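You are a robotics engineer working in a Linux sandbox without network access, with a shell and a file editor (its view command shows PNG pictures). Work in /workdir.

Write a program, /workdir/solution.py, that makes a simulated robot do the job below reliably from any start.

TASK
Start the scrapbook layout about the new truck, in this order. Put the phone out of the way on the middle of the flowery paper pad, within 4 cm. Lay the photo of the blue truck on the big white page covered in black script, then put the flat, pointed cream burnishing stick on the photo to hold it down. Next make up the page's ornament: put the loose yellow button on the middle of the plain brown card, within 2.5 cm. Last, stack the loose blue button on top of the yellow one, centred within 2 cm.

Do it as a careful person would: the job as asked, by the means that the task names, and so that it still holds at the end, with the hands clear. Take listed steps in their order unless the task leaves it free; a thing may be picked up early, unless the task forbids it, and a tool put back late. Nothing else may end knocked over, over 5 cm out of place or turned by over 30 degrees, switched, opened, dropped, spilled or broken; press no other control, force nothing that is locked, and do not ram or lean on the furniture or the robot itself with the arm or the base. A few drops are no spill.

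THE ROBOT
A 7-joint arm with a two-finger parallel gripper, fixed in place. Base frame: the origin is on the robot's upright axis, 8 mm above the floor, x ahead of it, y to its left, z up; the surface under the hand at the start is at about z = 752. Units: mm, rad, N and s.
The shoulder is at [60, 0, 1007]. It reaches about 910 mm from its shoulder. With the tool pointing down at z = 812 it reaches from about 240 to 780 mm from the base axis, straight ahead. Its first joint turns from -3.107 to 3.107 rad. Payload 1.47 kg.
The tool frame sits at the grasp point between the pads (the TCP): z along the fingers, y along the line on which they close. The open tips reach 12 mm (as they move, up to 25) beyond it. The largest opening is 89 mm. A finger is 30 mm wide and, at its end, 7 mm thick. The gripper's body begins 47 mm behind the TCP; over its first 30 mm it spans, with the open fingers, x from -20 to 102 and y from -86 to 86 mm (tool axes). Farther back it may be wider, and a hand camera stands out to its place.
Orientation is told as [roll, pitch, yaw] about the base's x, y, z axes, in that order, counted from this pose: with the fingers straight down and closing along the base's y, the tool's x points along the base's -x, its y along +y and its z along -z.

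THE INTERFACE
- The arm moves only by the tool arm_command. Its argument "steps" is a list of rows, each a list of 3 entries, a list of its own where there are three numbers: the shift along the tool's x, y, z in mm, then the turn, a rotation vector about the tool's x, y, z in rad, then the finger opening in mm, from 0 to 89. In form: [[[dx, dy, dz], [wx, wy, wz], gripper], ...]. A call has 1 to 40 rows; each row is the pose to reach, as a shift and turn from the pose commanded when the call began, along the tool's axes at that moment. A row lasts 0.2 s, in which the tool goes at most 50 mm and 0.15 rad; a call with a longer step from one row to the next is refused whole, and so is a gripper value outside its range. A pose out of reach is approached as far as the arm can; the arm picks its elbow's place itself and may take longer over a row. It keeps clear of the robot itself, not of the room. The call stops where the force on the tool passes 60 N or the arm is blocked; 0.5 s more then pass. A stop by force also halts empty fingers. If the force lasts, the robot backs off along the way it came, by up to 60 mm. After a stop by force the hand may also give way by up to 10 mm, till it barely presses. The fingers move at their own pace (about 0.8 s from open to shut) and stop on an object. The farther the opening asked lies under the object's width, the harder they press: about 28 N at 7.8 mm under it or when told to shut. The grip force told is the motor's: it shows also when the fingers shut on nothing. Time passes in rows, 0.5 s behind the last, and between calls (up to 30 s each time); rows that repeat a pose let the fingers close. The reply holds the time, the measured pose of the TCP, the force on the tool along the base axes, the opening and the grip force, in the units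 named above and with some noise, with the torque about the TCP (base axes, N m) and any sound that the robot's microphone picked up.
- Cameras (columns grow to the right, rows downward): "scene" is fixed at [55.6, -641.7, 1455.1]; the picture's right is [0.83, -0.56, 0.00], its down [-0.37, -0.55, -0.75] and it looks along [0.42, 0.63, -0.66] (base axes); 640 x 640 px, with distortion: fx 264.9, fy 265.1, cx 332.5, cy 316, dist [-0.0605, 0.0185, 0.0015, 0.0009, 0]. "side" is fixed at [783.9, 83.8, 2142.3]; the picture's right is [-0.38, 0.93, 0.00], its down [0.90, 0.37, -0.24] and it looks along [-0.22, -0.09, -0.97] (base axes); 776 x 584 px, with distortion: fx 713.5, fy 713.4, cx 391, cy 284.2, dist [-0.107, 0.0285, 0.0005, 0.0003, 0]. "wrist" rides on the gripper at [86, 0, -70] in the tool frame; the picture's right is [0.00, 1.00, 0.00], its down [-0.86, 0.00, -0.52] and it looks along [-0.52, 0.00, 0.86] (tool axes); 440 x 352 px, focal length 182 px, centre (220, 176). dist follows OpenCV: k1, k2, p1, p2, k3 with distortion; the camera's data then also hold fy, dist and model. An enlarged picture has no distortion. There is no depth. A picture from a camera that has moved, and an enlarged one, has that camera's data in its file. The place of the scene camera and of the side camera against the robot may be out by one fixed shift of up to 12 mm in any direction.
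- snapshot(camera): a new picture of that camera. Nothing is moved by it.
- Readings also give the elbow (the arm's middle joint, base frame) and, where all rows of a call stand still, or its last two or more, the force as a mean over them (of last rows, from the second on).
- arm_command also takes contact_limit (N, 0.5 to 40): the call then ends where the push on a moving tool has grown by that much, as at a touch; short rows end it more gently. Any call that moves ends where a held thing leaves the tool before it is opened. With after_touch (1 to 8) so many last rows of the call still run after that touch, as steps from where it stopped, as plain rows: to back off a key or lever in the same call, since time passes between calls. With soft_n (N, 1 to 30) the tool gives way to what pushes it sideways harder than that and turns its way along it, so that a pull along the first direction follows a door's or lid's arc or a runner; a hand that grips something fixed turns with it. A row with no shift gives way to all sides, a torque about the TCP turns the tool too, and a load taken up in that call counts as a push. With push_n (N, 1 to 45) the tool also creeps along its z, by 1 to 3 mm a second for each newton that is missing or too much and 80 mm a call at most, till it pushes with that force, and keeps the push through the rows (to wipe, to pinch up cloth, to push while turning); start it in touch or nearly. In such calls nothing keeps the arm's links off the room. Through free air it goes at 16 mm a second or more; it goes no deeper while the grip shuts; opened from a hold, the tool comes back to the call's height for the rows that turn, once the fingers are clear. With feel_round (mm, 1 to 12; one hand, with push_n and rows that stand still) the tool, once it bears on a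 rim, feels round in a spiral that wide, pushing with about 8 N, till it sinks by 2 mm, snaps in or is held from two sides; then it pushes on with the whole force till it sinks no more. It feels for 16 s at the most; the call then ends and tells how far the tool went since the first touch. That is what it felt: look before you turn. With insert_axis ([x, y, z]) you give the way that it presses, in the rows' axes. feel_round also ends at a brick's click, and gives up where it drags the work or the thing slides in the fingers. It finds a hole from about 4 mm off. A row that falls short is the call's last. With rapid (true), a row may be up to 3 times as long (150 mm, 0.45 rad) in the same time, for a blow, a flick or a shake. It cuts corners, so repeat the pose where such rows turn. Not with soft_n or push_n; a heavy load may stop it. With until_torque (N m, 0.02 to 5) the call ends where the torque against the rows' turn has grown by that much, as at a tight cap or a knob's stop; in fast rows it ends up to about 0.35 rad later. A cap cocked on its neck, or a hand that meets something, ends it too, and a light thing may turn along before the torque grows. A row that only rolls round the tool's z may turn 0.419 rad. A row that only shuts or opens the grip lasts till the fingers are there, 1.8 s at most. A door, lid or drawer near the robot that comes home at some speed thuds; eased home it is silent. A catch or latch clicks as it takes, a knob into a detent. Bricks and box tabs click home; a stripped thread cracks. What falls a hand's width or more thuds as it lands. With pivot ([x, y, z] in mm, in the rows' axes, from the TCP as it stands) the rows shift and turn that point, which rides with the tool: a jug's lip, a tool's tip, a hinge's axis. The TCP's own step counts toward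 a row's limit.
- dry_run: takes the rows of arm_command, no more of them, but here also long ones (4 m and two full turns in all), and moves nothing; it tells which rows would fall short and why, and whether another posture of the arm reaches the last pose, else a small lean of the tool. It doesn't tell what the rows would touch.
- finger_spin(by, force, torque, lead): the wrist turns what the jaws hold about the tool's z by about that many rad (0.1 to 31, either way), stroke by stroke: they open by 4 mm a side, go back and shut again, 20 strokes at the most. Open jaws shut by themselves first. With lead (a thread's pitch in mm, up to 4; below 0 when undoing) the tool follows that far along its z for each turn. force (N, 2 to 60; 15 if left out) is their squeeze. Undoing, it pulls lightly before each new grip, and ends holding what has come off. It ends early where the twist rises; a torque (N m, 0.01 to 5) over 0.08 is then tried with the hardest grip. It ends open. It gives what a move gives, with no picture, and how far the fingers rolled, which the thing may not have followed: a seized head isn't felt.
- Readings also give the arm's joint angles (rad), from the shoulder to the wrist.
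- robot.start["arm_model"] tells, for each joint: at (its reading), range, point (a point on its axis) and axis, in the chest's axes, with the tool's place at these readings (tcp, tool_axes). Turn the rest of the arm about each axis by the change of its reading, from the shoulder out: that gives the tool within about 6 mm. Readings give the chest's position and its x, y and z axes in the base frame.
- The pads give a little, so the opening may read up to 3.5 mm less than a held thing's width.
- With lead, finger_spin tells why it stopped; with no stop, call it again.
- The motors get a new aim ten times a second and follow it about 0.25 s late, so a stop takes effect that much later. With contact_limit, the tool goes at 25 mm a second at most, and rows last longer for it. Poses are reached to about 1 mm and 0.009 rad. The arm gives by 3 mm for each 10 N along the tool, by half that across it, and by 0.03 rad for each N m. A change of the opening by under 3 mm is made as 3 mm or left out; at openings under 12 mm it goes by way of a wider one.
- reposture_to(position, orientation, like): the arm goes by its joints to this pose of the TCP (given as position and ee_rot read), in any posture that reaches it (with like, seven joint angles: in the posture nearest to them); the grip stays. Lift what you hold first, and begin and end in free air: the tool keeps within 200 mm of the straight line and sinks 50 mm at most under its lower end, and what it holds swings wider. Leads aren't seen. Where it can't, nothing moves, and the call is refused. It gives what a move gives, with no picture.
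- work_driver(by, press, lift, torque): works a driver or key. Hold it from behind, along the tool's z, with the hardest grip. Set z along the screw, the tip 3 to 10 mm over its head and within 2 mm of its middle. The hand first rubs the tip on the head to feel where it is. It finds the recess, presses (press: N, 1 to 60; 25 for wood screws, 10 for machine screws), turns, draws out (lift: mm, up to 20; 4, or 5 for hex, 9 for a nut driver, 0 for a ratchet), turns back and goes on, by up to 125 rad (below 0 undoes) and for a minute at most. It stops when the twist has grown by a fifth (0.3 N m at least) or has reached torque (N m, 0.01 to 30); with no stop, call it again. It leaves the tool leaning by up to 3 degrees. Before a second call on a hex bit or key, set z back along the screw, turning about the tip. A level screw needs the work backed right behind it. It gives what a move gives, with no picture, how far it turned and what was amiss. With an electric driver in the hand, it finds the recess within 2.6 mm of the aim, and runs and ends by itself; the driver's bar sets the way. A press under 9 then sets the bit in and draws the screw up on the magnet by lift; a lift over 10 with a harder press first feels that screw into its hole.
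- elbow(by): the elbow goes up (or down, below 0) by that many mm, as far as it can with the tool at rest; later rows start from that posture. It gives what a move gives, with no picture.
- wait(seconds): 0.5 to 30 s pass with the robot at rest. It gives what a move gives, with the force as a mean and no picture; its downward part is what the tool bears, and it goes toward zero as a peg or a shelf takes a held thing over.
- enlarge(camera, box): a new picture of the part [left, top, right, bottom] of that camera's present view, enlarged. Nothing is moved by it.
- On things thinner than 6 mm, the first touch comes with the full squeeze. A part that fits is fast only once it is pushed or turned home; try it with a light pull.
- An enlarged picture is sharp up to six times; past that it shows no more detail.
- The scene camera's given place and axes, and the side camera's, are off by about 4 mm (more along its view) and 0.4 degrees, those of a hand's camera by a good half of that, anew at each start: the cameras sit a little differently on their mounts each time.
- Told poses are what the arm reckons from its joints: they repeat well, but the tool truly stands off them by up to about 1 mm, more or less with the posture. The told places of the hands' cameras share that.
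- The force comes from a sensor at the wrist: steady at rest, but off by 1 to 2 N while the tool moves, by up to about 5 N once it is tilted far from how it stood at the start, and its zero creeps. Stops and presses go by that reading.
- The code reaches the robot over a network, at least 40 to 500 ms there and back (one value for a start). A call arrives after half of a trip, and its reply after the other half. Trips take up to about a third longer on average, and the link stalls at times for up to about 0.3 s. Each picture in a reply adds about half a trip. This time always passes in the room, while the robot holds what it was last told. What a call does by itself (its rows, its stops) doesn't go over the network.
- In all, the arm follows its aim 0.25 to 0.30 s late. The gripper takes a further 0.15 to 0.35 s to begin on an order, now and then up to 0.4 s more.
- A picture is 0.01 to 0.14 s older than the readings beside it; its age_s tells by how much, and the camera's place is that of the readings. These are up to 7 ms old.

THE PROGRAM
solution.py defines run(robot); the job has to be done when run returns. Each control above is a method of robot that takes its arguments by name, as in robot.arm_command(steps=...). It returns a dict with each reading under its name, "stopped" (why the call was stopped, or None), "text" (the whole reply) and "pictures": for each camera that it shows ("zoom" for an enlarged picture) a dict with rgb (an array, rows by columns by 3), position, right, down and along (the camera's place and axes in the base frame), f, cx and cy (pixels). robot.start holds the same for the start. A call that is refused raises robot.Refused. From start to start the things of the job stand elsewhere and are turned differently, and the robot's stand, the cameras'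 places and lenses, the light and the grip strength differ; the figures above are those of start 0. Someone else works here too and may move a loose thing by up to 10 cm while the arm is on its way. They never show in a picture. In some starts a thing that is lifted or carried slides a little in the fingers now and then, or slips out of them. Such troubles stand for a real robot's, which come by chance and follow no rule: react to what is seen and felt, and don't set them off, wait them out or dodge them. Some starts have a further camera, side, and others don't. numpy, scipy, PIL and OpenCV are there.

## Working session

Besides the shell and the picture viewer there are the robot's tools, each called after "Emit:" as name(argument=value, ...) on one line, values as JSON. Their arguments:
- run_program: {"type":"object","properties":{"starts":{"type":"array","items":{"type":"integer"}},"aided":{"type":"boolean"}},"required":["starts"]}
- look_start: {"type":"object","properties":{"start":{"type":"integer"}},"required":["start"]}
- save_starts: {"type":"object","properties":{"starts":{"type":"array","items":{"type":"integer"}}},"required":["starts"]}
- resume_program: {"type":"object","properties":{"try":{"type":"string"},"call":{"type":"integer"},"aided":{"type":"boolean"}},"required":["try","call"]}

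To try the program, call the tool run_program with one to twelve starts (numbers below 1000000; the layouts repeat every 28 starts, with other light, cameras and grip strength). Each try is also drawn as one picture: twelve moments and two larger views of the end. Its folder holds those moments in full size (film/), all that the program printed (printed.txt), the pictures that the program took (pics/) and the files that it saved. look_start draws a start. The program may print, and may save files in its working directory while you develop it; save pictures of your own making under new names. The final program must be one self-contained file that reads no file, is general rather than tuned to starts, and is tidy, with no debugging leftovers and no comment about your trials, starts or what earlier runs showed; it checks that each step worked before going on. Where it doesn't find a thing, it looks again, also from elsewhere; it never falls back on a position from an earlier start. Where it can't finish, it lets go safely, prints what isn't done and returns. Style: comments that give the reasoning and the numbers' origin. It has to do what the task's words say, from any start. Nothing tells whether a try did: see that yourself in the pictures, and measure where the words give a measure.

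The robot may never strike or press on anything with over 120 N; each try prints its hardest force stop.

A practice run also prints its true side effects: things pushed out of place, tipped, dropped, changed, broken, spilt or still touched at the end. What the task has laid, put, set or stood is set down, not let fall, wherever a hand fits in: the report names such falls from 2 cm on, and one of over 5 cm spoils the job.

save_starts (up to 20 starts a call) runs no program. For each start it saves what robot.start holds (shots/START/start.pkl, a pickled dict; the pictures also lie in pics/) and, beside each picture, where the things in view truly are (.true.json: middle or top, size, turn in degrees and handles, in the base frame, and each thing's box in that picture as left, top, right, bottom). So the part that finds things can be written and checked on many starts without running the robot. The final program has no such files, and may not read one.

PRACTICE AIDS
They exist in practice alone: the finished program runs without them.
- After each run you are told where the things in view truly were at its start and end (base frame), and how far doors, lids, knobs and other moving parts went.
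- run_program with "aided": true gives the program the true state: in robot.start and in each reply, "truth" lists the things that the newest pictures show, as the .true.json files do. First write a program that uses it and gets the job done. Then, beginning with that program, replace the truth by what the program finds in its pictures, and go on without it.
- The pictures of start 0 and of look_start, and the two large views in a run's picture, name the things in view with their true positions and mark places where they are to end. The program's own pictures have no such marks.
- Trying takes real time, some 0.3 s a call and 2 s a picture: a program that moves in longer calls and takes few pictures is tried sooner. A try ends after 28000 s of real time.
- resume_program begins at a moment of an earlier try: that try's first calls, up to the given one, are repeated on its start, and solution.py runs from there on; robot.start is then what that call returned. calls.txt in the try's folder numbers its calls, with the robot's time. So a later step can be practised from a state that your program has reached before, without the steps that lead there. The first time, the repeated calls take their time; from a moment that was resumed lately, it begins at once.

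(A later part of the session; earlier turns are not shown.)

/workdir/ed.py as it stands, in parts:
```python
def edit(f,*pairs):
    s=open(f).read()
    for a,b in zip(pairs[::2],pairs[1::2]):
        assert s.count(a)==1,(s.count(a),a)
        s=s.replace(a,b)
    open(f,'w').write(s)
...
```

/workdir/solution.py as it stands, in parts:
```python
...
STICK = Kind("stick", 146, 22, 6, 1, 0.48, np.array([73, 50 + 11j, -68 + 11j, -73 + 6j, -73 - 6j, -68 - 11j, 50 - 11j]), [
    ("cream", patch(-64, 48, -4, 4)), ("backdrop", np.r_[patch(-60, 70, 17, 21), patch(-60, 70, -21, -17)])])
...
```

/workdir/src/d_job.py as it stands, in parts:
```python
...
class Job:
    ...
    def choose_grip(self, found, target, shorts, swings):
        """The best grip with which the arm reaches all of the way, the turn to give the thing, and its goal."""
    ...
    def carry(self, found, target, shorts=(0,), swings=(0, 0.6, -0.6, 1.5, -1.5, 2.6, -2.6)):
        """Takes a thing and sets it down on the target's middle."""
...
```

```bash
cd /workdir && cat src/d_job.py
```

```text
HOVER = 55  # mm back along the tool: from here the camera still sees what the fingers are about to take
CARRY = 27  # mm under a carried thing: 1 cm over the ink pads, and no long fall if it slips
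RAISED = 11  # mm: how high the photo lies where it rests on the eraser
PINCH_LEAN = 0.87  # rad: the farthest that the hand can lean before its lower knuckle meets the desk
PINCH_OPENING = 18  # mm: the fingers are longest here

Grip = namedtuple("Grip", "pose opening cost")
# within: how far off the target's middle the thing may end, the task's measure less a margin for the camera's error.
# shorts: how far short of that middle it may be set down where the arm reaches no farther.
Step = namedtuple("Step", "words kind target within shorts")
STEPS = [
    Step("put the phone on the paper pad", PHONE, PAD, 33, (0, 10, 20)),
    Step("lay the photo on the page", PHOTO, PAGE, 70, (0,)),  # it then lies on the page all round
    Step("put the stick on the photo", STICK, PHOTO, 25, (0,)),
    Step("put the yellow button on the card", YELLOW, CARD, 18, (0,)),
    Step("stack the blue button on the yellow one", BLUE, YELLOW, 7, (0,)),  # farther out it would tip off
]


def grips(found, mess):
    """Ways to take a flat thing across its width, with the fingertips level with its underside. The hand leans where
    reach demands it, but a lean lifts part of the fingertips, so it is limited by the thing's height."""
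    kind = found.kind
    opening = min(OPEN, kind.width + 16)
    if kind.symmetry:
        headings, rolls = (found.angle, found.angle + np.pi), (0, 0.03, -0.03, 0.06, -0.06, 0.1, -0.1)
        # The phone's side keys begin 22 mm from its middle, and a finger spans 15 mm to either side.
        offsets = (0,) if kind is PHONE else (0, 12, -12, 24, -24)
    else:
        headings, rolls, offsets = np.arange(24) * np.pi / 12, (0,), (0, 4.5, -4.5, 9, -9)
    finger = patch(-16, 16, kind.width / 2 + 4, opening / 2 + 13)
    options = []
    for heading, offset in itertools.product(headings, offsets):
        middle = found.place + offset * np.exp(1j * heading)
        crowding = mess(middle + np.r_[finger, -finger] * np.exp(1j * heading))
        for lean, roll in itertools.product((0, 0.05, 0.1, 0.15, 0.22, 0.3, 0.38, -0.05, -0.1, -0.2, -0.3), rolls):
            # A long thing is always met by the fingers' low corner; a round one only where its middle lies.
            gap = abs(roll) * (kind.width + 7) + (0 if kind.symmetry else 15 * abs(lean) - offset * lean)
            if gap > 0.5 * kind.height:
                continue
            pose = Pose(spot(middle, 0), heading, lean * unit(heading) + roll * unit(heading + np.pi / 2))
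            pose = pose.backed(tip_length(kind.width) - kind.height / 2).standing(found.z - kind.height, kind.width)
            cost = 3 * crowding + 6 * gap / kind.height + abs(lean) + abs(offset) / 80
            options.append(Grip(pose, opening, cost))
    return options


def setting_down(hand, found, angle, goal):
    """The pose at which the thing that the hand holds, turned by the angle, has its underside's middle at the goal."""
    return hand.turned(angle, found.place).shifted(goal - spot(found.place, found.z - found.kind.height))


class Pinch(namedtuple("Pinch", "edge inward side depth")):
    """A hold on the photo's faces at a place on its edge, depth mm from its middle line. The hand leans inward, one
    finger under the other, with the camera to one side."""

    def pose(self, inside, z, opening):
        """The hand with the lower finger's inner tip so far inside the edge, at height z."""
        pose = Pose(spot(self.edge + inside * self.inward, z), np.angle(self.inward * self.side), PINCH_LEAN * spot(self.inward, 0))
        apart = pose.axes[:, 1] * np.sign(pose.axes[2, 1])
        return pose.backed(tip_length(opening)).shifted(apart * opening / 2)


class Job:
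    def __init__(self, robot):
        self.arm = Arm(robot)
        self.eye = Eye(robot, self.arm)
        self.misses = []  # hand poses at which a grip failed
        self.attempts = Counter()

    def awkwardness(self, pose):
        """A small cost for turning the wrist far, and a large one for repeating a grip that failed."""
        swing = abs(wrap(pose.heading - self.arm.polar(pose.point)[1]))
        again = sum(np.linalg.norm(pose.point - miss.point) < 12 and abs(np.sin(pose.heading - miss.heading)) < 0.4
                    for miss in self.misses)
        return 0.06 * swing + 0.5 * again

    def workable(self, pose):
        return self.arm.reaches(pose) and self.arm.reaches(pose.backed(HOVER))

    def approach(self, pose, opening):
        """Comes down to a pose along the tool, feeling for anything tall beside the way. True if it got there."""
        self.eye.travel(self.arm.backed_to(pose, self.eye.desk + CRUISE), opening)
        return not self.arm.move(pose, stride=12, contact_limit=8)

    def retreat(self, opening):
        self.arm.jaws(opening)
        self.arm.move(self.arm.pose.backed(HOVER), stride=20)

    def miss(self, pose, opening):
        self.misses.append(pose)
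        self.retreat(opening)

    def let_go(self):
        """Sets down whatever is still in the jaws where it is, opens them and backs off."""
        arm = self.arm
        if arm.holding:
            arm.move(arm.pose.standing(self.eye.desk - 3, arm.width), stride=2, contact_limit=3)
        self.retreat(min(OPEN, arm.width + 16))

    def convey(self, kind, pose, stride):
        """Moves with a thing held. If it is lost or the way is barred, lets go and returns False."""
        if not self.arm.move(pose, stride=stride, level=True) and self.arm.holding:
            return True
        self.eye.expect(kind, place_of(self.arm.pose.backed(-75 if kind is PHOTO else -25).point))
        self.let_go()
        return False

    def choose_grip(self, found, target, shorts, swings):
        """The best grip with which the arm reaches all of the way, the turn to give the thing, and its goal."""
        arm, bearing = self.arm, self.arm.polar(spot(target.place, 0))[1]
        if found.kind is STICK:
            # Near the photo's diagonal it lies wholly on the photo and leaves some of the trees to be seen.
            swings = wrap(target.angle - bearing + np.array([0.4, -0.4, np.pi + 0.4, np.pi - 0.4]))
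        choice = grips(found, clutter(found, self.eye.desk + 6))
        costs = [grip.cost + self.awkwardness(grip.pose) for grip in choice]
        usable = functools.cache(lambda index: self.workable(choice[index].pose))
        options = itertools.product(range(len(choice)), shorts, swings)
        for index, short, swing in sorted(options, key=lambda option: costs[option[0]] + option[1] / 120 + 0.06 * abs(option[2])):
            if usable(index):
                hand, goal = choice[index].pose, spot(target.place - short * np.exp(1j * bearing), target.z)
                angle = bearing + swing - hand.heading
                there = setting_down(hand, found, angle, goal)
                if self.workable(there) and all(map(arm.reaches, arm.path(hand.backed(CARRY), there.backed(CARRY), 45, True)[::3])):
                    return choice[index], angle, goal
        raise GiveUp(f"the {found.kind.name} or the {target.kind.name} is out of reach")

    def take(self, found, grip):
        """Grips a thing. Returns it as it was last seen, or None if it had been moved or was missed."""
        arm, eye, kind = self.arm, self.eye, found.kind
        if not self.approach(grip.pose.backed(HOVER), grip.opening):
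            return self.miss(grip.pose, grip.opening)
        eye.picture(found.place, kind.length / 2 + 40)
        top = found.z
        now = eye.spy(kind, found.place, 15, (top - kind.height - eye.desk,))
        if now.score < 0.5 * kind.bar:
            return None
        if abs(now.place - found.place) > 3:  # more than the camera's error: parallax, as after a fall onto something
            top += ((now.place - found.place) / (found.slope - now.slope)).real
            top = np.clip(top, eye.desk + kind.height, eye.desk + kind.height + 20)
        now, floor = now.at_height(top), top - kind.height
        if abs(now.place - found.at_height(top).place) > 8:
            return None
        twist = wrap(2 * (now.angle - found.angle)) / 2 if kind.symmetry else 0
        pose = grip.pose.turned(twist / 2, found.place).shifted(spot(now.place - found.place, top - found.z))
        arm.touch(pose.backed((floor - pose.lowest(grip.opening)) / -pose.axes[2, 2]))
        felt = arm.pose.lowest(grip.opening)
        if felt > floor + 1 + kind.height / 2:  # a finger stands on something
            return self.miss(pose, grip.opening)
        # The fingers lengthen as they close. The pads end 1 mm short of the tips and have to get below the widest
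        # part of a button's round rim, 2 mm up, so for thin things the tips end up brushing the floor.
        arm.move(arm.pose.standing(felt - 0.7 + kind.height / 10, kind.width), stride=3)
        # 8 mm under its width gives the heavy phone the full squeeze. Jaws that are told to shut any farther than
        # needed follow a slipping thing and turn it over.
        arm.jaws(kind.width - (8 if kind is PHONE else 3.5))
        if not arm.holding or arm.width > kind.width + 3:
            return self.miss(pose, grip.opening)
        return now.at_height(felt + kind.height)

    def shed(self, kind, held):
        """A button is so light that it may cling to a pad of the opened jaws. One that has followed a finger is
        brought back over its place and jogged there, a few mm up, till it is seen to stay behind."""
        arm, eye, low = self.arm, self.eye, self.arm.pose
        place = place_of(low.to_base(held))
        eye.picture(place, 45)
        first = eye.in_hand(kind, held)
        if first is None or abs(first[1]) < 4:
            return
        low = low.shifted(-first[1] * low.axes[:, 1])
        arm.move(low, stride=2)
        for rise in (6, 9) * 30:
            arm.move(low.backed(rise))
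            eye.picture(place, 45)
            now = eye.in_hand(kind, first)
            if now is None or np.linalg.norm(now - first) > 0.45 * rise:  # half the parallax of one that is left
                return

    def carry(self, found, target, shorts=(0,), swings=(0, 0.6, -0.6, 1.5, -1.5, 2.6, -2.6)):
        """Takes a thing and sets it down on the target's middle."""
        arm, eye, kind = self.arm, self.eye, found.kind
        grip, angle, goal = self.choose_grip(found, target, shorts, swings)
        found = self.take(found, grip)
        if not found:
            return
        there, held = setting_down(arm.pose, found, angle, goal), arm.pose.to_tool(spot(found.place, found.z))
        if not self.convey(kind, arm.pose.backed(CARRY), 12):
            return
        if not kind.symmetry:
            # A button hides little, so one picture from 35 mm short shows both how it is held and the target.
            if not self.convey(kind, there.backed(CARRY).shifted(-35 * unit(there.heading)), 20):
                return
            eye.picture(target.place, 130)
            seen = eye.in_hand(kind, held)
            held = held if seen is None else seen
            top = arm.pose.to_base(held * [1, 0, 1])  # the jaws centre it
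            found = found._replace(place=place_of(top), z=top[2], view=eye.latest)
            target = eye.beneath(found, target.kind) or target
            there = setting_down(arm.pose, found, 0, spot(target.place, target.z))
        if not self.convey(kind, there.backed(CARRY), 20):
            return
        arm.touch(there)
        eye.expect(kind, place_of(arm.pose.to_base(held)))
        arm.move(arm.pose.backed(0.5))  # so that the opening fingers drag no paper along
        arm.jaws(grip.opening)
        if not kind.symmetry:
            self.shed(kind, held)
        arm.move(arm.pose.backed(HOVER), stride=20)

    def choose_pinch(self, photo, page):
        """Where on its edge to take the photo, clear of what lies beside it and best facing the page, and where that
        place on the edge is to go."""
        eye, options = self.eye, []
        mess = clutter(photo, eye.desk + 3)
        for outward, depth, room in ((1j, 51, 45), (-1j, 51, 45), (1, 76, 20), (-1, 76, 20)):
            inward = -outward * np.exp(1j * photo.angle)
            for offset, side in itertools.product(np.linspace(-room, room, 7), (1j, -1j)):
                pinch = Pinch(photo.place + (1j * offset - depth) * inward, inward, side, depth)
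                cost = 4 * mess(pinch.edge + patch(-32, -4, -18, 18) * inward) + abs(offset) / 150
                cost += 0.3 * abs(np.angle((page.place - photo.place) / inward)) + self.awkwardness(pinch.pose(0, eye.desk, 0))
                options.append((cost, pinch))
        for (_, pinch), angle in itertools.product(sorted(options, key=lambda option: option[0]), (0, 0.3, -0.3, 0.6, -0.6)):
            spin = np.exp(1j * angle)
            goal = pinch._replace(edge=page.place + (pinch.edge - photo.place) * spin, inward=pinch.inward * spin)
            if all(self.workable(end.pose(0, eye.desk + 6, PINCH_OPENING)) for end in (pinch, goal)):
                return pinch, goal
        raise GiveUp("the photo is out of reach")

    def lay_photo(self, photo, page):
        """The photo's edges stand free over the eraser, so a finger fits under one."""
        arm, eye, wide = self.arm, self.eye, PINCH_OPENING
        pinch, goal = self.choose_pinch(photo, page)
        eye.travel(pinch.pose(-12, eye.desk + 170, wide), wide)
        if arm.move(pinch.pose(-12, eye.desk + 45, wide), stride=12, contact_limit=8):
            return self.miss(pinch.pose(0, eye.desk, 0), wide)
        eye.picture(photo.place, 110)
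        now = eye.spy(PHOTO, photo.place, 15, (RAISED,))
        if now.score < PHOTO.bar or abs(now.place - photo.place) > 6:
            return
        arm.move(pinch.pose(-12, eye.desk + 13, wide), stride=5, contact_limit=3)
        arm.move(pinch.pose(-12, eye.desk, wide), stride=1.3, contact_limit=2)
        low = arm.pose.point[2] - pinch.pose(0, 0, wide).point[2] + 0.7
        # The finger's sloping face meets the edge 6 mm in; 10 mm makes sure of it and leaves the photo on the eraser.
        for inside, z in ((-12, low), (10, low), (10, low + 8)):
            arm.move(pinch.pose(inside, z, wide), stride=4)
        arm.jaws(0)
        if not arm.holding or arm.width > 4:
            return self.miss(pinch.pose(0, eye.desk, 0), wide)
        # It hangs in line with the fingers. Its far edge is to clear the eraser, and, once on the page, to stay
        # where it touches while the hand comes down and back.
        droop, span = 2 * pinch.depth * np.cos(PINCH_LEAN), 2 * pinch.depth * (1 - np.sin(PINCH_LEAN))
        for pose, stride in ((pinch.pose(10, low + droop + 15, 0), 12), (goal.pose(6 + span, low + droop + 15, 0), 25),
                             (goal.pose(6, low + 10, 0), 6)):
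            if not self.convey(PHOTO, pose, stride):
                return
        eye.expect(PHOTO, page.place)
        arm.jaws(14)
        arm.move(arm.pose.shifted(spot(-20 * goal.inward, 2)), stride=4)
        self.retreat(14)

    def draw_photo(self, photo, page):
        """A photo that lies flat can't be pinched. The fingertips hold it better than the desk does, so they press
        on its rear part and slide it, till it is well on the page."""
        arm, opening = self.arm, 40
        toward = (page.place - photo.place) / abs(page.place - photo.place)
        rear = spot(photo.place - 18 * toward, 0)
        pose = Pose(rear, arm.polar(rear)[1], np.zeros(3)).standing(photo.z, opening)
        if self.approach(pose.backed(HOVER), opening):
            arm.touch(pose)
            arm.move(arm.pose.shifted(spot(page.place - photo.place - 40 * toward, 0)), stride=6, push_n=4)
        self.retreat(opening)

    def topple_stick(self):
        """A stick that has slipped out of the jaws may stand on its edge. If it does, it is nudged over."""
        arm, eye = self.arm, self.eye
        stick = eye.inspect(STICK_ON_EDGE, eye.seen[STICK.name].place, (0,), STICK_ON_EDGE.bar)
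        if not stick:
            return
        bearing = arm.polar(spot(stick.place, 0))[1]
        across = 1j * np.exp(1j * stick.angle)
        across *= np.sign(((eye.seen[PHOTO.name].place - stick.place) / across).real)
        # The tips pass 15 mm up, over the lying stick, from well before it to a stick's width beyond.
        pose = Pose(spot(stick.place - 25 * across, 0), bearing + wrap(2 * (stick.angle - bearing)) / 2, np.zeros(3))
        pose = pose.standing(eye.desk + 15, 0)
        if self.workable(pose) and self.approach(pose, 0):
            arm.move(pose.shifted(spot(30 * across, 0)), stride=3, contact_limit=4)
            eye.expect(STICK, stick.place + 14 * across)

    def check(self, step):
        """Looks at a step's thing, and at its target too if that is new or lies near."""
        eye, kind = self.eye, step.kind
        target = eye.seen.get(step.target.name) or eye.search(step.target, (0,))
        last = eye.seen.get(kind.name)
        on_target = last and abs(last.place - target.place) < step.target.width / 2
        rests = (0, RAISED) if kind is PHOTO else (step.target.height if on_target else 0,)
        found = eye.revisit(kind, rests)
        if kind is STICK and last and not found:
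            self.topple_stick()
            found = eye.revisit(kind, rests)
        found = found or eye.search(kind, rests)
        apart = abs(found.place - target.place)
        hidden = step.target.width <= kind.width and apart < step.within
        if apart < step.within + 60 and not eye.beneath(found, step.target) and not hidden:
            if not eye.revisit(step.target, (0,)):
                eye.search(step.target, (0,))

    def undone(self):
        """The steps that the latest sightings don't show to be done."""
        def done(step):
            thing, target = self.eye.seen.get(step.kind.name), self.eye.seen.get(step.target.name)
            return thing and target and thing.score and abs(thing.place - target.place) < step.within

        return [step for step in STEPS if not done(step)]

    def work(self):
        """Always takes up the first step that isn't done, so that what a mishap has undone is done again."""
        while self.undone():
            step = self.undone()[0]
            self.check(step)
            if not self.undone() or self.undone()[0] is not step:
                continue
            self.attempts[step.words] += 1
            if self.attempts[step.words] > 8:
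                raise GiveUp("eight attempts failed")
            found, target = self.eye.seen[step.kind.name], self.eye.seen[step.target.name]
            if step.kind is not PHOTO:
                self.carry(found, target, step.shorts)
            elif found.z > self.eye.desk + RAISED / 2:
                self.lay_photo(found, target)
            else:
                self.draw_photo(found, target)

    def review(self):
        """Looks everything over once more. The yellow button is hidden, but lies under the blue one."""
        for step in STEPS:
            if step.kind is not YELLOW:
                self.check(step)
        self.eye.beneath(self.eye.seen[BLUE.name], CARD)


def run(robot):
    job = Job(robot)
    try:
        job.eye.calibrate()
        job.work()
        job.review()
        job.work()
    except (GiveUp, robot.Refused) as trouble:
        job.let_go()
        print(f"Stopped, as {trouble}. Not done: {'; '.join(step.words for step in job.undone())}.")
```

```bash
cd /workdir && cat src/b_eye.py
```

```text
def blur(image, sigma):
    return cv2.GaussianBlur(image, (0, 0), sigma)


def ramp(value, low, high):
    """0 at low, 1 at high, straight between: a soft threshold."""
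    return np.clip((value - low) / (high - low), 0, 1)


def box_corners(xs, ys, zs):
    return np.array([[x, y, z] for x in xs for y in ys for z in zs], float)


def desk_colour(logs, clear):
    """The commonest nearly grey colour among the smooth, bright parts of a picture."""
    smooth = blur(logs, 2)
    light = smooth.mean(2)
    rough = blur(np.abs(light - blur(light, 4)), 3)
    tint = smooth[..., [0, 2]] - smooth[..., [1]]
    plain = clear & (rough < 0.012) & (light > np.median(light[clear]) - 0.3) & (np.abs(tint).max(2) < 0.25)
    if plain.sum() < 1000:
        return np.percentile(smooth[clear], 70, axis=0).astype(np.float32)
    votes, reds, blues = np.histogram2d(*tint[plain].T, bins=50, range=[[-0.25, 0.25]] * 2)
    i, j = np.unravel_index(blur(votes, 1.5).argmax(), votes.shape)
    return np.median(smooth[plain & (np.abs(tint - [reds[i], blues[j]]).max(2) < 0.05)], axis=0)


class View:
    """A picture of the wrist camera. mount: the camera's shift and turn off its told place, in its own axes."""

    def __init__(self, picture, mount, hand, opening):
        self.rgb, self.f, self.centre = picture["rgb"], picture["f"], np.array([picture["cx"], picture["cy"]])
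        self.told = np.array(picture["position"]), np.array([picture[k] for k in ("right", "down", "along")]).T
        self.remount(mount)
        self.clear = np.ones(self.rgb.shape[:2], np.uint8)
        for corners in hand_solids(opening):
            self.hide(hand.to_base(corners))
        # Exposure and white balance change from picture to picture, so colours are told as logarithms of their
        # ratio to the desk's. A shadow then changes little but the lightness.
        logs = np.log(self.rgb.astype(np.float32) + 6)
        self.logs = logs - desk_colour(logs, self.clear > 0)

    def remount(self, mount):
        self.origin, self.axes = self.told[0] + self.told[1] @ mount[:3], self.told[1] @ turn(mount[3:6])

    def hide(self, points):
        self.clear = cv2.fillConvexPoly(self.clear.copy(), cv2.convexHull(self.pixels(points).astype(np.int32)), 0)

    def pixels(self, points):
        seen = (points - self.origin) @ self.axes
        return seen[..., :2] / np.maximum(seen[..., 2:], 5) * self.f + self.centre

    def ground(self, pixels, z):
        rays = np.c_[(pixels - self.centre) / self.f, np.ones(len(pixels))] @ self.axes.T
        return self.origin + rays * (z - self.origin[2]) / np.minimum(rays[:, 2:], -0.05)


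def hand_solids(opening):
    """Boxes round the gripper's body, links and fingers, in tool axes: what hides the desk from the camera."""
    solids = [box_corners((-40, 24), (-120, 120), (-70, -46))]
    for side in (-1, 1):
        inner = opening / 2 - 1
        solids.append(box_corners((-16, 16), (side * inner, side * (inner + 14)), (-30, tip_length(opening) + 1)))
        solids.append(box_corners((-18, 16), (side * (inner - 8), side * (inner + 30)), (-55, -26)))
    return solids


class Plan:
    """A view redrawn from straight above, true to scale at height z."""

    def __init__(self, view, middle, z, half, step):
        self.step, self.corner, self.cues = step, middle - half * (1 + 1j), {}
        across = np.arange(0, 2 * half, step)
        self.places = self.corner + across + 1j * across[:, None]
        pixels = view.pixels(np.dstack([self.places.real, self.places.imag, np.full(self.places.shape, z)]))
        pixels = pixels.astype(np.float32)
        self.valid = cv2.remap(view.clear, pixels, None, cv2.INTER_NEAREST).astype(np.float32)
        logs = cv2.remap(view.logs, pixels, None, cv2.INTER_LINEAR, borderMode=cv2.BORDER_REPLICATE)
        red, green, blue = np.moveaxis(logs, 2, 0)
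        self.light, self.red, self.blue = (red + green + blue) / 3, red - green, blue - green

    def detail(self, image, size):
        """The mean contrast of details smaller than about size mm."""
        return blur(np.abs(image - blur(image, size / self.step)), size / self.step)

    def motley(self):
        """How much the colour varies. Black ink is too dark to have a steady one, hence the allowance for contrast."""
        return self.detail(self.red, 5) + self.detail(self.blue, 5) - 0.25 * self.detail(self.light, 5)

    def edges(self, power):
        """Edges as two layers, the cosine and sine of twice their normal's angle, so that it doesn't matter which
        side is the lighter and so that texture cancels out. With power 1 all that stand out of the grain count alike."""
        field, energy = 0, 0
        for layer in (self.light, 2 * self.red, 2 * self.blue):
            down, across = np.gradient(blur(layer, 0.9), self.step)
            field, energy = field + np.dstack([across ** 2 - down ** 2, 2 * across * down]), energy + across ** 2 + down ** 2
        grain = (0.012 / self.step) ** 2
        return blur(field, 0.7) / (blur(energy, 0.7)[..., None] + grain) ** power

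    def cue(self, name):
        if name not in self.cues:
            layer = 1 - CUES[name[4:]](self) if name.startswith("not ") else CUES[name](self)
            self.cues[name] = (layer * self.valid.reshape(self.valid.shape + (1,) * (layer.ndim - 2))).astype(np.float32)
        return self.cues[name]

    def sample(self, name, places):
        where = (np.atleast_2d(places) - self.corner) / self.step
        return cv2.remap(self.cue(name), where.real.astype(np.float32), where.imag.astype(np.float32), cv2.INTER_LINEAR)


# How well each spot fits a description, 0 to 1. Against the desk (light, red, blue) the things read about: the phone's
# glass (-3, -, -), sky (-0.2, -0.3, 0.2), trees (-1.3, -0.5, -0.9), card (-0.5, 0.17, -0.35), stick (0, -0.06, -0.06),
# yellow button (-0.6, 0.1, -1.5), blue button (-1, -0.6, 0.7). The ramps leave room for shade and glare.
CUES = {
    "seen": lambda p: p.valid,
    "edges": lambda p: p.edges(1),
    "crisp edges": lambda p: p.edges(0.6),
    "black": lambda p: ramp(p.light, -1.0, -2.0),
    "sky": lambda p: ramp(p.blue, 0.02, 0.12) * ramp(p.red, -0.12, -0.22),
    "trees": lambda p: ramp(p.red, -0.12, -0.3) * ramp(p.blue, -0.2, -0.45),
    "brown": lambda p: ramp(p.red - p.blue, 0.15, 0.28) * ramp(p.blue, -0.08, -0.18) * ramp(p.red, -0.02, 0.04),
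    "pale": lambda p: ramp(p.light, -1.3, -0.7) * ramp(np.hypot(p.red + 0.06, p.blue + 0.06), 0.3, 0.15),
    "cream": lambda p: p.cue("pale") * ramp(p.detail(p.light, 1.5), 0.07, 0.03),
    "backdrop": lambda p: 0.7 + 0.3 * ramp(np.hypot(p.red, p.blue), 0.08, 0.04),  # mostly, not always, the bare desk
    "smooth": lambda p: ramp(p.detail(p.light, 2), 0.07, 0.03),
    "yellow": lambda p: ramp(p.blue, -0.45, -0.85) * ramp(np.abs(p.red - 0.08), 0.4, 0.25),
    "blue": lambda p: ramp(p.blue, 0.15, 0.35) * ramp(p.blue - p.red, 0.35, 0.7) * ramp(p.light, -2.7, -2.2),
    "flowers": lambda p: (ramp(p.motley(), 0.015, 0.045) * ramp(p.light, -1.2, -0.7)
                          * ramp(np.abs(blur(p.red, 10 / p.step) + 0.04), 0.2, 0.12)),
    "script": lambda p: (ramp(p.detail(p.light, 5), 0.025, 0.055) * ramp(blur(p.light, 3 / p.step), -2.0, -1.2)
                         * ramp(p.motley(), 0.09, 0.045)),
}


def patch(u0, u1, v0, v1, count=9):
    return (np.linspace(u0, u1, count) + 1j * np.linspace(v0, v1, count)[:, None]).ravel()


def rectangle(length, width):
    return np.array([1, 1, -1, -1]) * length / 2 + np.array([-1j, 1j, 1j, -1j]) * width / 2


def circle(radius, count=24):
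    return radius * np.exp(2j * np.pi * np.arange(count) / count)


def along(corners, count=120):
    """Evenly spaced places round a polygon, and the direction of its side at each."""
    sides = np.roll(corners, -1) - corners
    starts = np.r_[0, np.cumsum(np.abs(sides))]
    run = (np.arange(count) + 0.5) * starts[-1] / count
    side = np.searchsorted(starts, run) - 1
    heading = sides[side] / np.abs(sides[side])
    return corners[side] + heading * (run - starts[side]), heading


def frame(length, width, *margins):
    return np.concatenate([along(rectangle(length + 2 * m, width + 2 * m), 60)[0] for m in margins])


# A kind of thing: its size in mm (the long side is its own x), how often it repeats in a full turn (0: round),
# the score that it must reach (about midway between its own and its look-alikes'), the outline of its top, and
# zones that should each show a cue.
Kind = namedtuple("Kind", "name length width height symmetry bar outline zones")

PAGE = Kind("page", 305, 305, 0, 4, 0.6, None, [
    ("script", patch(-130, 130, -130, 130, 15)), ("script", frame(305, 305, -8, -18)), ("not script", frame(305, 305, 12, 20))])
PHONE = Kind("phone", 164, 81, 11, 2, 0.35, rectangle(155, 71.5), [  # the outline is that of the glass
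    ("black", patch(45, 64, -30, 30)), ("black", patch(-64, -45, -30, 30)), ("not black", patch(-28, 28, -30, 30)),
    ("not black", frame(164, 81, 6, 12))])
PAD = Kind("paper pad", 153, 153, 7, 4, 0.3, rectangle(153, 153), [
    ("flowers", frame(153, 153, -10, -20, -30)), ("not flowers", frame(153, 153, 18, 24))])
PHOTO = Kind("photo", 152, 102, 0, 1, 0.35, rectangle(152, 102), [
    ("sky", patch(-72, 72, 24, 47)), ("trees", np.r_[patch(24, 70, 0, 13), patch(-70, -34, 0, 13)])])
STICK = Kind("stick", 146, 22, 6, 1, 0.48, np.array([73, 50 + 11j, -68 + 11j, -73 + 6j, -73 - 6j, -68 - 11j, 50 - 11j]), [
    ("cream", patch(-64, 48, -4, 4)), ("backdrop", np.r_[patch(-60, 70, 17, 21), patch(-60, 70, -21, -17)])])
STICK_ON_EDGE = Kind("stick on its edge", 118, 6, 22, 2, 0.4, rectangle(118, 6), [("pale", patch(-55, 55, -1, 1))])
CARD = Kind("card", 102, 76, 0, 2, 0.55, rectangle(102, 76), [
    ("brown", frame(102, 76, -5, -12, -20)), ("smooth", frame(102, 76, -10, -18)), ("not brown", frame(102, 76, 6, 12))])
YELLOW, BLUE = (Kind(f"{colour} button", 22, 22, 4, 0, 0.6, circle(10.8), [
    (colour, np.r_[circle(5), circle(8)]), (f"not {colour}", np.r_[circle(15), circle(19)])]) for colour in ("yellow", "blue"))


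class Found(namedtuple("Found", "kind place angle z score view")):
    """A sighting of a thing, made on the assumption that its top is at height z."""

    @property
    def slope(self):
        """How the line of sight moves over the desk for each mm of height."""
        return (place_of(self.view.origin) - self.place) / (self.view.origin[2] - self.z)

    def at_height(self, z):
        return self._replace(place=self.place + self.slope * (z - self.z), z=z)


def rough_fits(plan, kind, count):
    """The best few places and angles, by sliding the kind's zones and outline over the plan at each angle."""
    shrink = max(1, round(kind.width / 20 / plan.step))
    step = shrink * plan.step
    size = len(plan.valid) // shrink
    layers = {name: cv2.resize(plan.cue(name)[:size * shrink, :size * shrink], (size, size), interpolation=cv2.INTER_AREA)
              for name in ["edges"] + [name for name, _ in kind.zones]}
    reach = int((np.hypot(kind.length, kind.width) / 2 + 30) / step)

    def mean(layer, places, weights=1.0):
        kernel = np.zeros((2 * reach + 1,) * 2, np.float32)
        np.add.at(kernel, (np.rint(places.imag / step).astype(int) + reach, np.rint(places.real / step).astype(int) + reach), weights)
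        return cv2.filter2D(layer, -1, kernel / len(places), borderType=cv2.BORDER_CONSTANT)

    angles = np.arange(0, 2 * np.pi / kind.symmetry, 7 * step / kind.length) if kind.symmetry else [0.0]
    best, best_angle = np.zeros((size, size)), np.zeros((size, size))
    for angle in angles:
        spin = np.exp(1j * angle)
        score = np.prod([mean(layers[name], zone * spin) for name, zone in kind.zones], axis=0)
        if kind.outline is not None:
            places, sides = along(kind.outline * spin)
            edge = sum(mean(layers["edges"][..., k], places, -part(sides ** 2)) for k, part in enumerate((np.real, np.imag)))
            score *= np.maximum(edge, 0) + 0.05
        best_angle[score > best] = angle
        best = np.maximum(best, score)
    fits = []
    for _ in range(count):
        row, column = np.unravel_index(best.argmax(), best.shape)
        fits.append((plan.corner + (column + 1j * row) * step + (step - plan.step) * (0.5 + 0.5j), best_angle[row, column]))
        cv2.circle(best, (int(column), int(row)), int(kind.length / 2 / step), 0, -1)
    return fits, step


def fit_score(plan, kind, places, angles, edges="edges"):
    """How well the kind fits at each place and angle: the product of its zones' and its outline's means over what is
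    in sight. Sight of less than two thirds of any of them counts against it."""
    spins = np.exp(1j * angles)[:, None]

    def mean(values, spots):
        return values.mean(1) / np.maximum(plan.sample("seen", spots).mean(1), 0.67)

    score = 1
    for name, zone in kind.zones:
        spots = places[:, None] + zone * spins
        score = score * mean(plan.sample(name, spots), spots)
    if kind.outline is not None:
        outline, sides = along(kind.outline)
        spots = places[:, None] + outline * spins
        field = plan.sample(edges, spots)
        support = -((field[..., 0] - 1j * field[..., 1]) * (sides * spins) ** 2).real
        score = score * np.maximum(mean(support, spots), 0)
        if kind is STICK:  # any two parallel edges would fit it, but for its ends
            point = outline.real > 0.37 * kind.length
            for end in (point & (outline.imag > 0), point & (outline.imag < 0), outline.real < -0.47 * kind.length):
                score = score * (0.6 + 0.4 * ramp(mean(support[:, end], spots[:, end]), 0.2, 0.7))
    return score


def refine(plan, kind, place, angle, step):
    """Searches a shrinking grid of shifts and turns round a rough fit."""
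    grid = np.stack(np.meshgrid(*[np.arange(-2, 3)] * 3), -1).reshape(-1, 3)
    for level in range(6):
        size = step / 1.7 ** level
        places = place + size * np.exp(1j * angle) * (grid[:, 0] * np.sqrt(kind.length / kind.width) + 1j * grid[:, 1])
        angles = angle + size * grid[:, 2] * 2 / kind.length * bool(kind.symmetry)
        best = fit_score(plan, kind, places, angles, "edges" if level < 2 else "crisp edges").argmax()
        place, angle = places[best], angles[best]
    return place, angle, float(fit_score(plan, kind, np.array([place]), np.array([angle]))[0])


def detect(view, kind, z, middle, half, step):
    """The best fits of a kind whose top is at height z, within half mm of the middle."""
    # A button's rim is rounded, so its outline is seen at half its height.
    plan = Plan(view, middle, z if kind.symmetry else z - kind.height / 2, half, step)
    fits, coarse = rough_fits(plan, kind, 3)
    flips = (0, np.pi) if kind.symmetry == 1 else (0,)
    found = [max((refine(plan, kind, place, angle + flip, coarse) for flip in flips), key=lambda fit: fit[2]) for place, angle in fits]
    return sorted((Found(kind, place, angle, z, score, view) for place, angle, score in found), key=lambda f: -f.score)
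```

```bash
cd /workdir && cat src/c_look.py src/z_dev.py mk.sh lg.py exp_arm.py; ls; ls runs | tail -20
```

```text
CRUISE = 210  # mm from the desk to the TCP: the fingertips then clear the tallest thing, the embosser's crank


class GiveUp(Exception):
    pass


def clutter(found, z):
    """A function that tells how much lies at places round a found thing: sharp edges, and colours that are neither
    the desk's nor a shadow's."""
    plan = Plan(found.view, found.place, z, found.kind.length / 2 + 130, 1.0)
    steep = ramp(np.hypot(*np.gradient(blur(plan.light, 1))), 0.025, 0.07)
    odd = np.maximum(ramp(plan.light, -1.2, -1.8), ramp(np.hypot(plan.red, plan.blue), 0.2, 0.35))
    own = (plan.places - found.place) * np.exp(-1j * found.angle)
    beside = (np.abs(own.real) > found.kind.length / 2 + 3) | (np.abs(own.imag) > found.kind.width / 2 + 3)
    if not found.kind.symmetry:
        beside = np.abs(own) > found.kind.width / 2 + 4
    plan.cues["clutter"] = blur((np.maximum(steep, odd) * beside * plan.valid).astype(np.float32), 2.5)
    return lambda places: float(plan.sample("clutter", places).mean())


def matched_pixels(first, second, middle, z):
    """Pixels of two views that show the same bit of script, by correlating 25 mm squares of their plans."""
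    plans = [Plan(view, middle, z, 170, 0.8) for view in (first, second)]
    ink = [(blur(plan.light, 0.8) - blur(plan.light, 6)) * plan.valid for plan in plans]
    half, search, pairs = 15, 25, []
    grid = range(half + search, len(ink[0]) - half - search, 24)
    for row, column in itertools.product(grid, grid):
        square = np.s_[row - half:row + half + 1, column - half:column + half + 1]
        if not (plans[0].valid[square].all() and plans[1].valid[square].all()) or ink[0][square].std() < 0.05:
            continue
        around = ink[1][row - half - search:row + half + search + 1, column - half - search:column + half + search + 1]
        likeness = cv2.matchTemplate(around, ink[0][square], cv2.TM_CCOEFF_NORMED)
        _, best, _, (u, v) = cv2.minMaxLoc(likeness)
        if best > 0.7 and 0 < min(u, v) and max(u, v) < 2 * search:
            du, dv = ((a - c) / (2 * (a - 2 * b + c)) for a, b, c in (likeness[v, u - 1:u + 2], likeness[v - 1:v + 2, u]))
            place = plans[0].places[row, column]
            shift = 0.8 * complex(u - search + du, v - search + dv)
            pairs.append([first.pixels(spot(place, z)), second.pixels(spot(place + shift, z))])
    return np.array(pairs).reshape(-1, 2, 2)


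class Eye:
    """Finds things with the wrist camera, the only one that every start has and that can be brought close."""

    def __init__(self, robot, arm):
        self.robot, self.arm = robot, arm
        self.mount = np.zeros(6)
        self.desk = 760.0  # good to about 1 cm, till calibrate has measured it
        self.first_hand = arm.pose
        self.first_view = self.latest = View(robot.start["pictures"]["wrist"], self.mount, arm.pose, OPEN)
        self.lens = arm.pose.to_tool(self.first_view.origin)
        self.survey_views, self.surveys = [], 0
        self.seen = {}  # each kind's last sighting by its name; with score 0, only where the hand has left it

    def picture(self, place=None, radius=None):
        """A new view: the whole picture, or enlarged to about the radius round a place."""
        hand = self.arm.pose
        whole = np.array(self.first_view.rgb.shape[1::-1])
        share = 1
        if place is not None:
            points = np.array([spot(place + rim, self.desk) for rim in circle(radius, 8)])
            pixels = self.first_view.pixels(self.first_hand.to_base(hand.to_tool(points)))
            low, high = (np.clip(end, 0, whole) for end in (pixels.min(0), pixels.max(0)))
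            share = max(0.25, *((high - low) / whole))
        if share < 0.9:
            corner = np.clip((low + high - share * whole) / 2, 0, whole - share * whole)
            box = np.r_[corner, corner + share * whole].astype(int).tolist()
            picture = self.robot.enlarge(camera="wrist", box=box)["pictures"]["zoom"]
        else:
            picture = self.robot.snapshot(camera="wrist")["pictures"]["wrist"]
        self.latest = View(picture, self.mount, hand, self.arm.width)
        return self.latest

    def travel(self, pose, opening=None):
        """Moves the empty hand, first up along the tool if it stands low."""
        arm = self.arm
        if arm.pose.point[2] < self.desk + CRUISE - 30:
            arm.move(arm.backed_to(arm.pose, self.desk + CRUISE))
        if arm.move(pose, opening):
            raise GiveUp("the arm met something on its way")

    def survey(self):
        """Pictures of the whole desk from 400 mm up: three of the far part with the camera looking straight down,
        three of the near part. Each further survey stands between the bearings of the one before, or beyond them."""
        shift = (0, 0.35, -0.35)[self.surveys % 3]
        bearings = shift + np.array([-0.45, 0.25, 0.95])
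        stands = [(b, 500, 310, 0.54) for b in bearings] + [(b, 380, 330, 0.0) for b in bearings[::-1]]
        self.survey_views = []
        for bearing, radius, height, lean in stands:
            pose = Pose(at(self.arm.shoulder + radius * unit(bearing), self.desk + height), bearing, lean * unit(bearing))
            if self.survey_views:
                self.travel(pose)
            else:
                self.travel(self.arm.backed_to(self.arm.pose, self.desk + height), OPEN)
                self.arm.unwind(pose)
            self.survey_views.append(self.picture())
        self.surveys += 1

    def leads(self, kind):
        """The best fits in the last survey that lie where the arm could work, best first."""
        fits = []
        for view in self.survey_views:
            z = self.desk + kind.height
            middle = place_of(view.ground(view.centre[None] * [1, 0.85], z)[0])
            fits += detect(view, kind, z, middle, 420, 2.0)
        leads = []
        for fit in sorted(fits, key=lambda fit: -fit.score):
            apart = all(abs(fit.place - lead.place) > 40 for lead in leads)
            if apart and fit.score > kind.bar / 2 and 150 < self.arm.polar(spot(fit.place, 0))[0] < 950:
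                leads.append(fit)
        return leads[:3]

    def calibrate(self):
        """The camera sits a few mm off its told place, as much as the open jaws clear the phone by. Five views of the
        script, turned and shifted against one another, agree only with the right mount and the right height of the desk."""
        for _ in range(3):
            self.survey()
            leads = self.leads(PAGE)
            if leads and leads[0].score > 0.8 * PAGE.bar:
                break
        else:
            raise GiveUp("the page with the script wasn't found")
        page, views = leads[0].place, []
        bearing = self.arm.polar(spot(page, 0))[1]
        for height, swing, lean in ((280, -1.5, 0), (160, -1.5, 0), (160, 0, 0), (160, 1.5, 0), (160, 1.5, 0.5)):
            slant = lean * unit(bearing + swing)
            self.travel(Pose(spot(page, self.desk + height) - height * slant, bearing + swing, slant))
            views.append(self.picture(page, 120))
        matches = [(a, b, matched_pixels(a, b, page, self.desk)) for a, b in itertools.combinations(views, 2)]
        if sum(len(pairs) for _, _, pairs in matches) < 60:
            raise GiveUp("the script couldn't be made out")

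        def misfit(unknown, scale):
            for view in views:
                view.remount(unknown)
            gaps = np.concatenate([(a.ground(pairs[:, 0], unknown[6]) - b.ground(pairs[:, 1], unknown[6]))[:, :2].ravel()
                                   for a, b, pairs in matches])
            # Wide gaps, such as those on the phone, count little; the mount is held near its told place.
            return np.r_[0.3 * np.sign(gaps) * np.sqrt(np.log1p((gaps / scale) ** 2)), unknown[:3] / [2, 2, 4], unknown[3:6] / 0.003]

        unknown = np.r_[self.mount, self.desk]
        for scale in (2.0, 0.5):
            unknown = least_squares(misfit, unknown, args=(scale,), x_scale=[1, 1, 1, 0.002, 0.002, 0.002, 1]).x
        self.mount, self.desk = unknown[:6], unknown[6]
        for view in self.survey_views:
            view.remount(self.mount)

    def stand_over(self, place, distance, aslant):
        """Brings the camera over a place, as straight above as the arm can, or to one side, out of any glare. The
        camera looks 0.54 rad back toward the fingers; tilt and lean add up to 0.2 to keep the place clear of them."""
        bearing = self.arm.polar(spot(place, 0))[1]
        swings = (0.9, -0.9, 1.6, -1.6, 0) if aslant else (0, 0.9, -0.9)
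        tilts = (0.3, 0.4, -0.3, 0.5) if aslant else (0, 0.1, -0.1, 0.2, -0.2, 0.3, -0.3, 0.4, 0.5)
        for swing, tilt in itertools.product(swings, tilts):
            outward = unit(bearing + swing)
            pose = Pose(spot(place, self.desk) + distance * (UP + np.tan(tilt) * outward), bearing + swing, (0.2 - tilt) * outward)
            pose = pose.shifted(-pose.axes @ self.lens)
            if self.arm.reaches(pose):
                self.travel(pose, OPEN)
                return True
        return False

    def spy(self, kind, place, reach, rests, view=None):
        """The best fit in the latest view within reach of a place, on any of the heights over the desk that the
        thing may rest on."""
        half, step = kind.length / 2 + reach + 30, 2.0 if kind is PAGE else 1.0
        fits = [fit for rest in rests
                for fit in detect(view or self.latest, kind, self.desk + rest + kind.height, place, half, step)]
        return max((fit for fit in fits if abs(fit.place - place) < reach + 10), key=lambda fit: fit.score,
                   default=Found(kind, place, 0, 0, 0, None))

    def inspect(self, kind, place, rests, bar):
        """Looks closely for a thing within 110 mm of a place, since someone may have moved it by 100. It counts as
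        found once two sightings agree, which those of a look-alike at another height don't."""
        for aslant in (False, True, False):
            if not self.stand_over(place, 420 if kind is PAGE else CRUISE + 100, aslant):
                return None
            self.picture(place, kind.length / 2 + 115)
            fit = self.spy(kind, place, 110, rests)
            if fit.score >= bar and abs(fit.place - place) < 8 + kind.width / 10:
                self.seen[kind.name] = fit
                return fit
            if fit.score >= 0.7 * bar:
                place = fit.place
            elif aslant:
                return None
        return None

    def revisit(self, kind, rests):
        """Looks where a thing last was. Few look-alikes lie that near, so a poorer fit will do."""
        last = self.seen.get(kind.name)
        return last and self.inspect(kind, last.place, rests, 0.65 * kind.bar)

    def search(self, kind, rests):
        """Follows the leads of the last survey, unless the thing has moved since, and surveys anew from elsewhere."""
        for fresh in (kind.name in self.seen, True, True, True):
            if fresh:
                self.survey()
            for lead in self.leads(kind):
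                found = self.inspect(kind, lead.place, rests, kind.bar)
                if found:
                    return found
        raise GiveUp(f"the {kind.name} wasn't found")

    def beneath(self, found, kind):
        """Renews a kind's sighting from what is seen round a thing that was found on or near it.
        Returns it, or None if it isn't to be seen."""
        last, view = self.seen[kind.name], copy.copy(found.view)
        rim = found.place + rectangle(found.kind.length + 6, found.kind.width + 6) * np.exp(1j * found.angle)
        view.hide(np.array([spot(place, found.z) for place in rim]))
        fit = self.spy(kind, last.place, 110, (last.z - kind.height - self.desk,), view)
        if fit.score < 0.8 * kind.bar:
            return None
        self.seen[kind.name] = fit
        return fit

    def in_hand(self, kind, held):
        """Where the latest view shows a button whose top should be near the point held, both in tool axes, or None.
        The fingers hide half of its outline and surroundings, which leaves it about a third of its score."""
        point = self.arm.pose.to_base(held)
        fit = self.spy(kind, place_of(point), 6, (point[2] - kind.height - self.desk,))
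        return self.arm.pose.to_tool(spot(fit.place, fit.z)) if fit.score > kind.bar / 4 else None

    def expect(self, kind, place):
        self.seen[kind.name] = self.seen[kind.name]._replace(place=place, score=0)


# ---- development logging (not part of the final file)
import time as _time
_run = run
def _fmt(v):
    if isinstance(v, Found): return f"<{v.kind.name} {v.place.real:.1f},{v.place.imag:.1f} a{np.degrees(v.angle):.0f} z{v.z:.1f} s{v.score:.2f}>"
    if isinstance(v, Kind): return v.name
    if isinstance(v, Step): return "step " + v.kind.name
    if isinstance(v, Pose): return f"P({v.point[0]:.0f},{v.point[1]:.0f},{v.point[2]:.1f} h{v.heading:.2f} l{v.lean[0]:.2f},{v.lean[1]:.2f})"
    if isinstance(v, Grip): return f"G({_fmt(v.pose)} c{v.cost:.2f})"
    if isinstance(v, (complex, np.complexfloating)): return f"{v.real:.0f},{v.imag:.0f}"
    if isinstance(v, (float, np.floating)): return f"{v:.1f}"
    if isinstance(v, (list, tuple, np.ndarray)): return "[" + " ".join(map(_fmt, v)) + "]"
    if isinstance(v, (View, Plan)): return ""
    return str(v)[:60]
_LOG = open("log.txt", "w")
_N = [0]
def _say(*a): print(f"#{_N[0]}", *a, file=_LOG, flush=True)
def _wrap(cls, name, extra=None):
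    f = getattr(cls, name, None)
    if f is None: return
    def g(self, *a, **k):
        r = f(self, *a, **k)
        _say(name, *map(_fmt, a), "->", _fmt(r), extra(self) if extra else "")
        return r
    setattr(cls, name, g)
for _n in ("spy", "leads", "in_hand"): _wrap(Eye, _n)
_wrap(Eye, "calibrate", lambda e: f"{np.round(e.mount[:3],1)} {np.round(e.mount[3:]*1e3,1)} desk {e.desk:.1f}")
_wrap(Eye, "survey")
_wrap(Arm, "touch", lambda a: f"at {_fmt(a.pose)} low {a.pose.lowest(a.width):.1f} w {a.width}")
_wrap(Arm, "jaws")
for _n in ("take", "carry", "work", "draw_photo", "lay_photo", "let_go", "choose_pinch", "choose_grip", "miss", "topple_stick"): _wrap(Job, _n)
_move = Arm.move
def _mv(self, goal, *a, **k):
    r = _move(self, goal, *a, **k); e = np.linalg.norm(self.pose.point - goal.point)
    if (r and "changed by" not in r) or (not r and e > 2.5): _say("MOVE", _fmt(goal), r, f"err {e:.1f}", self.reply["joint angles"], self.width)
    return r
Arm.move = _mv
class _Spy:
    def __init__(s, r): s._r = r; s._t = {}
    def __getattr__(s, n):
        v = getattr(s._r, n)
        if n in ("start", "Refused"): return v
        def f(*a, **k):
            o = v(*a, **k); _N[0] += 1
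            for t in o.get("truth", []) or []:
                if t["name"] in ("phone", "paper pad", "truck photo", "paper burnisher", "kraft card", "button", "script scrapbook page", "eraser"):
                    L = s._t.setdefault(t["name"], [])
                    if not any(np.abs(np.array(t["centre"]) - c).max() < 1.5 for c in L):
                        L.append(np.array(t["centre"])); _say("   truth", t["name"], t["centre"], t.get("yaw", ""), t.get("tilt", ""))
            return o
        return f
def run(robot):
    t0 = _time.process_time()
    try: _run(_Spy(robot))
    finally: _say("cpu", round(_time.process_time() - t0))
#!/bin/sh
cat src/a_arm.py src/b_eye.py src/c_look.py src/d_job.py > solution.py
[ "$1" = final ] || cat src/z_dev.py >> solution.py
[ -n "$2" ] && cat "$2" >> solution.py
python -m py_compile solution.py
# short digest of a run: only what is unusual
import glob,re,sys,json,os
run=sys.argv[1] if len(sys.argv)>1 and sys.argv[1]!='-' else sorted(glob.glob('runs/*'))[-1].split('/')[1][:3]
for d in sorted(glob.glob(f'runs/{run}_*'),key=lambda x:int(x.split('start')[1].split('_')[0])):
    if not os.path.exists(d+'/log.txt'): print(d,'no log'); continue
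    L=open(d+'/log.txt').read().split('\n'); out=[]
    n=lambda k:sum(k in l for l in L)
    sc={}
    for l in L:
        m=re.search(r' spy (.*?) (-?\d+),(-?\d+) (\d+) .* (-?[\d.]+),(-?[\d.]+) a.* s(\d\.\d+)>',l)
        if m:
            far=abs(complex(int(m[2]),int(m[3]))-complex(float(m[5]),float(m[6])))>15 and float(m[7])>.45
            sc.setdefault(m[1].split()[0][:5].replace('paper','pad'),[]).append('%d'%min(99,float(m[7])*100)+{'15':'h','6':'g'}.get(m[4],'')+'!'*far)
        e=re.search(r'None err ([\d.]+)',l)
        if ('MOVE' in l and not (e and float(e[1])<6)) or ' miss ' in l or ('take' in l and l.rstrip().endswith('None')) or ' draw' in l or 'topple' in l:
            out.append('     '+re.sub(r'; the commanded.*? err',' err',l)[:125])
    print(d[9:],'sv',n(' survey '),'carr',n(' carry '),'lay',n(' lay_photo '),'DONE' if n(' work ')==2 else 'NOT DONE',L[-2],'|',' '.join(k+':'+','.join(v) for k,v in sc.items()))
    for o in out[:8]: print(o)

class _R:
    def __init__(s, r): s._r=r; s.start=dict({'arm_model': {'at': [0.79954, -0.52936, -0.01012, 2.57087, -0.00611, 1.10183, -2.34729], 'range': [[-3.05433, 3.05433], [-2.02458, 2.05949], [-3.05433, 3.05433], [-0.05236, 3.15905], [-3.05433, 3.05433], [-1.65806, 3.10669], [-3.05433, 3.05433]], 'point': [[60.0, 0.0, 0.0], [60.0, 0.0, 0.0], [-43.1, -106.1, 252.9], [-11.2, -74.0, 279.4], [227.9, 168.3, 193.2], [227.9, 168.3, 193.2], [281.1, 222.4, 96.1]], 'axis': [[0.0, 0.0, 1.0], [-0.717, 0.6971, 0.0], [-0.352, -0.3621, 0.8631], [-0.7109, 0.7033, 0.0051], [0.6252, 0.6353, -0.4534], [-0.7129, 0.7013, -0.0004], [-0.0009, -0.0015, -1.0]], 'slides': [False, False, False, False, False, False, False], 'tcp': [281.0, 222.1, -53.7], 'tool_axes': [[-1.0, 0.0008, 0.0009], [0.0008, 1.0, -0.0015], [-0.0009, -0.0015, -1.0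]]}, 'chest axes': [[1.0, 0.0, 0.0], [0.0, 1.0, 0.0], [0.0, 0.0, 1.0]], 'chest position': [0.1, 0.0, 1006.9]}, **r.start)
    def __getattr__(s,n): return getattr(s._r,n)
def truth(arm, name, near):
    return min((t for t in arm.reply["truth"] if t["name"]==name), key=lambda t: abs(place_of(t["centre"])-near))
def rel(arm, t):
    p=arm.pose; return np.round(p.axes.T@(np.array(t["centre"])-p.point),1).tolist()

def resumed(robot, mount, desk):
    r=_R(_Spy(robot)); a=r.wait(seconds=.5); b=r.snapshot(camera="wrist")
    r.start=dict(r.start, **a); r.start["pictures"]=b["pictures"]
    job=Job(r); job.eye.mount=np.array(mount)*[1,1,1,1e-3,1e-3,1e-3]; job.eye.desk=desk
    return job
__pycache__
base.py
collect.py
data
dl.py
ed.py
exp_arm.py
exp_head.py
lg.py
lib0.py
mk.sh
pics
plan_test.py
runs
rv.py
shots
solution.py
src
src_v1
src_v2
start0
t1.py
t10.py
t11.py
t12.py
t13.py
t14.py
t15.py
t16.py
t17.py
t18.py
t19.py
t2.py
t20.py
t21.py
t3.py
t4.py
t5.py
t6.py
t7.py
t8.py
t9.py
tab.py
v
x.py
x1.py
zs.py
022_start1
022_start10
022_start3
022_start4
022_start5
022_start6
022_start9
023_start10
024_start10
025_start10
026_start10
027_start10
028_start10
029_start10
030_start10
031_start11
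031_start12
031_start13
031_start15
031_start9
```

```bash
cd /workdir && cp -r src src_v3 && cat ed.py && python - <<'E'
from ed import *
edit('src/d_job.py',
'''    def choose_grip(self, found, target, shorts, swings):''','''    def choose_grip(self, found, target, shorts):''',
'''        if found.kind is STICK:
            # Near the photo's''','''        swings = (0, 0.6, -0.6, 1.5, -1.5, 2.6, -2.6)  # the hand's heading at the goal, from the outward bearing
        if found.kind is STICK:
            # Near the photo's''',
'''    def carry(self, found, target, shorts=(0,), swings=(0, 0.6, -0.6, 1.5, -1.5, 2.6, -2.6)):''','''    def carry(self, found, target, shorts):''',
'''self.choose_grip(found, target, shorts, swings)''','''self.choose_grip(found, target, shorts)''')
E
./mk.sh dev && awk 'length>120' solution.py | wc -l
```

```text
def edit(f,*pairs):
    s=open(f).read()
    for a,b in zip(pairs[::2],pairs[1::2]):
        assert s.count(a)==1,(s.count(a),a)
        s=s.replace(a,b)
    open(f,'w').write(s)
def between(f,a,b,new):
    s=open(f).read(); i=s.index(a); j=s.index(b,i) if b else len(s)
    open(f,'w').write(s[:i]+new+s[j:])
31
```

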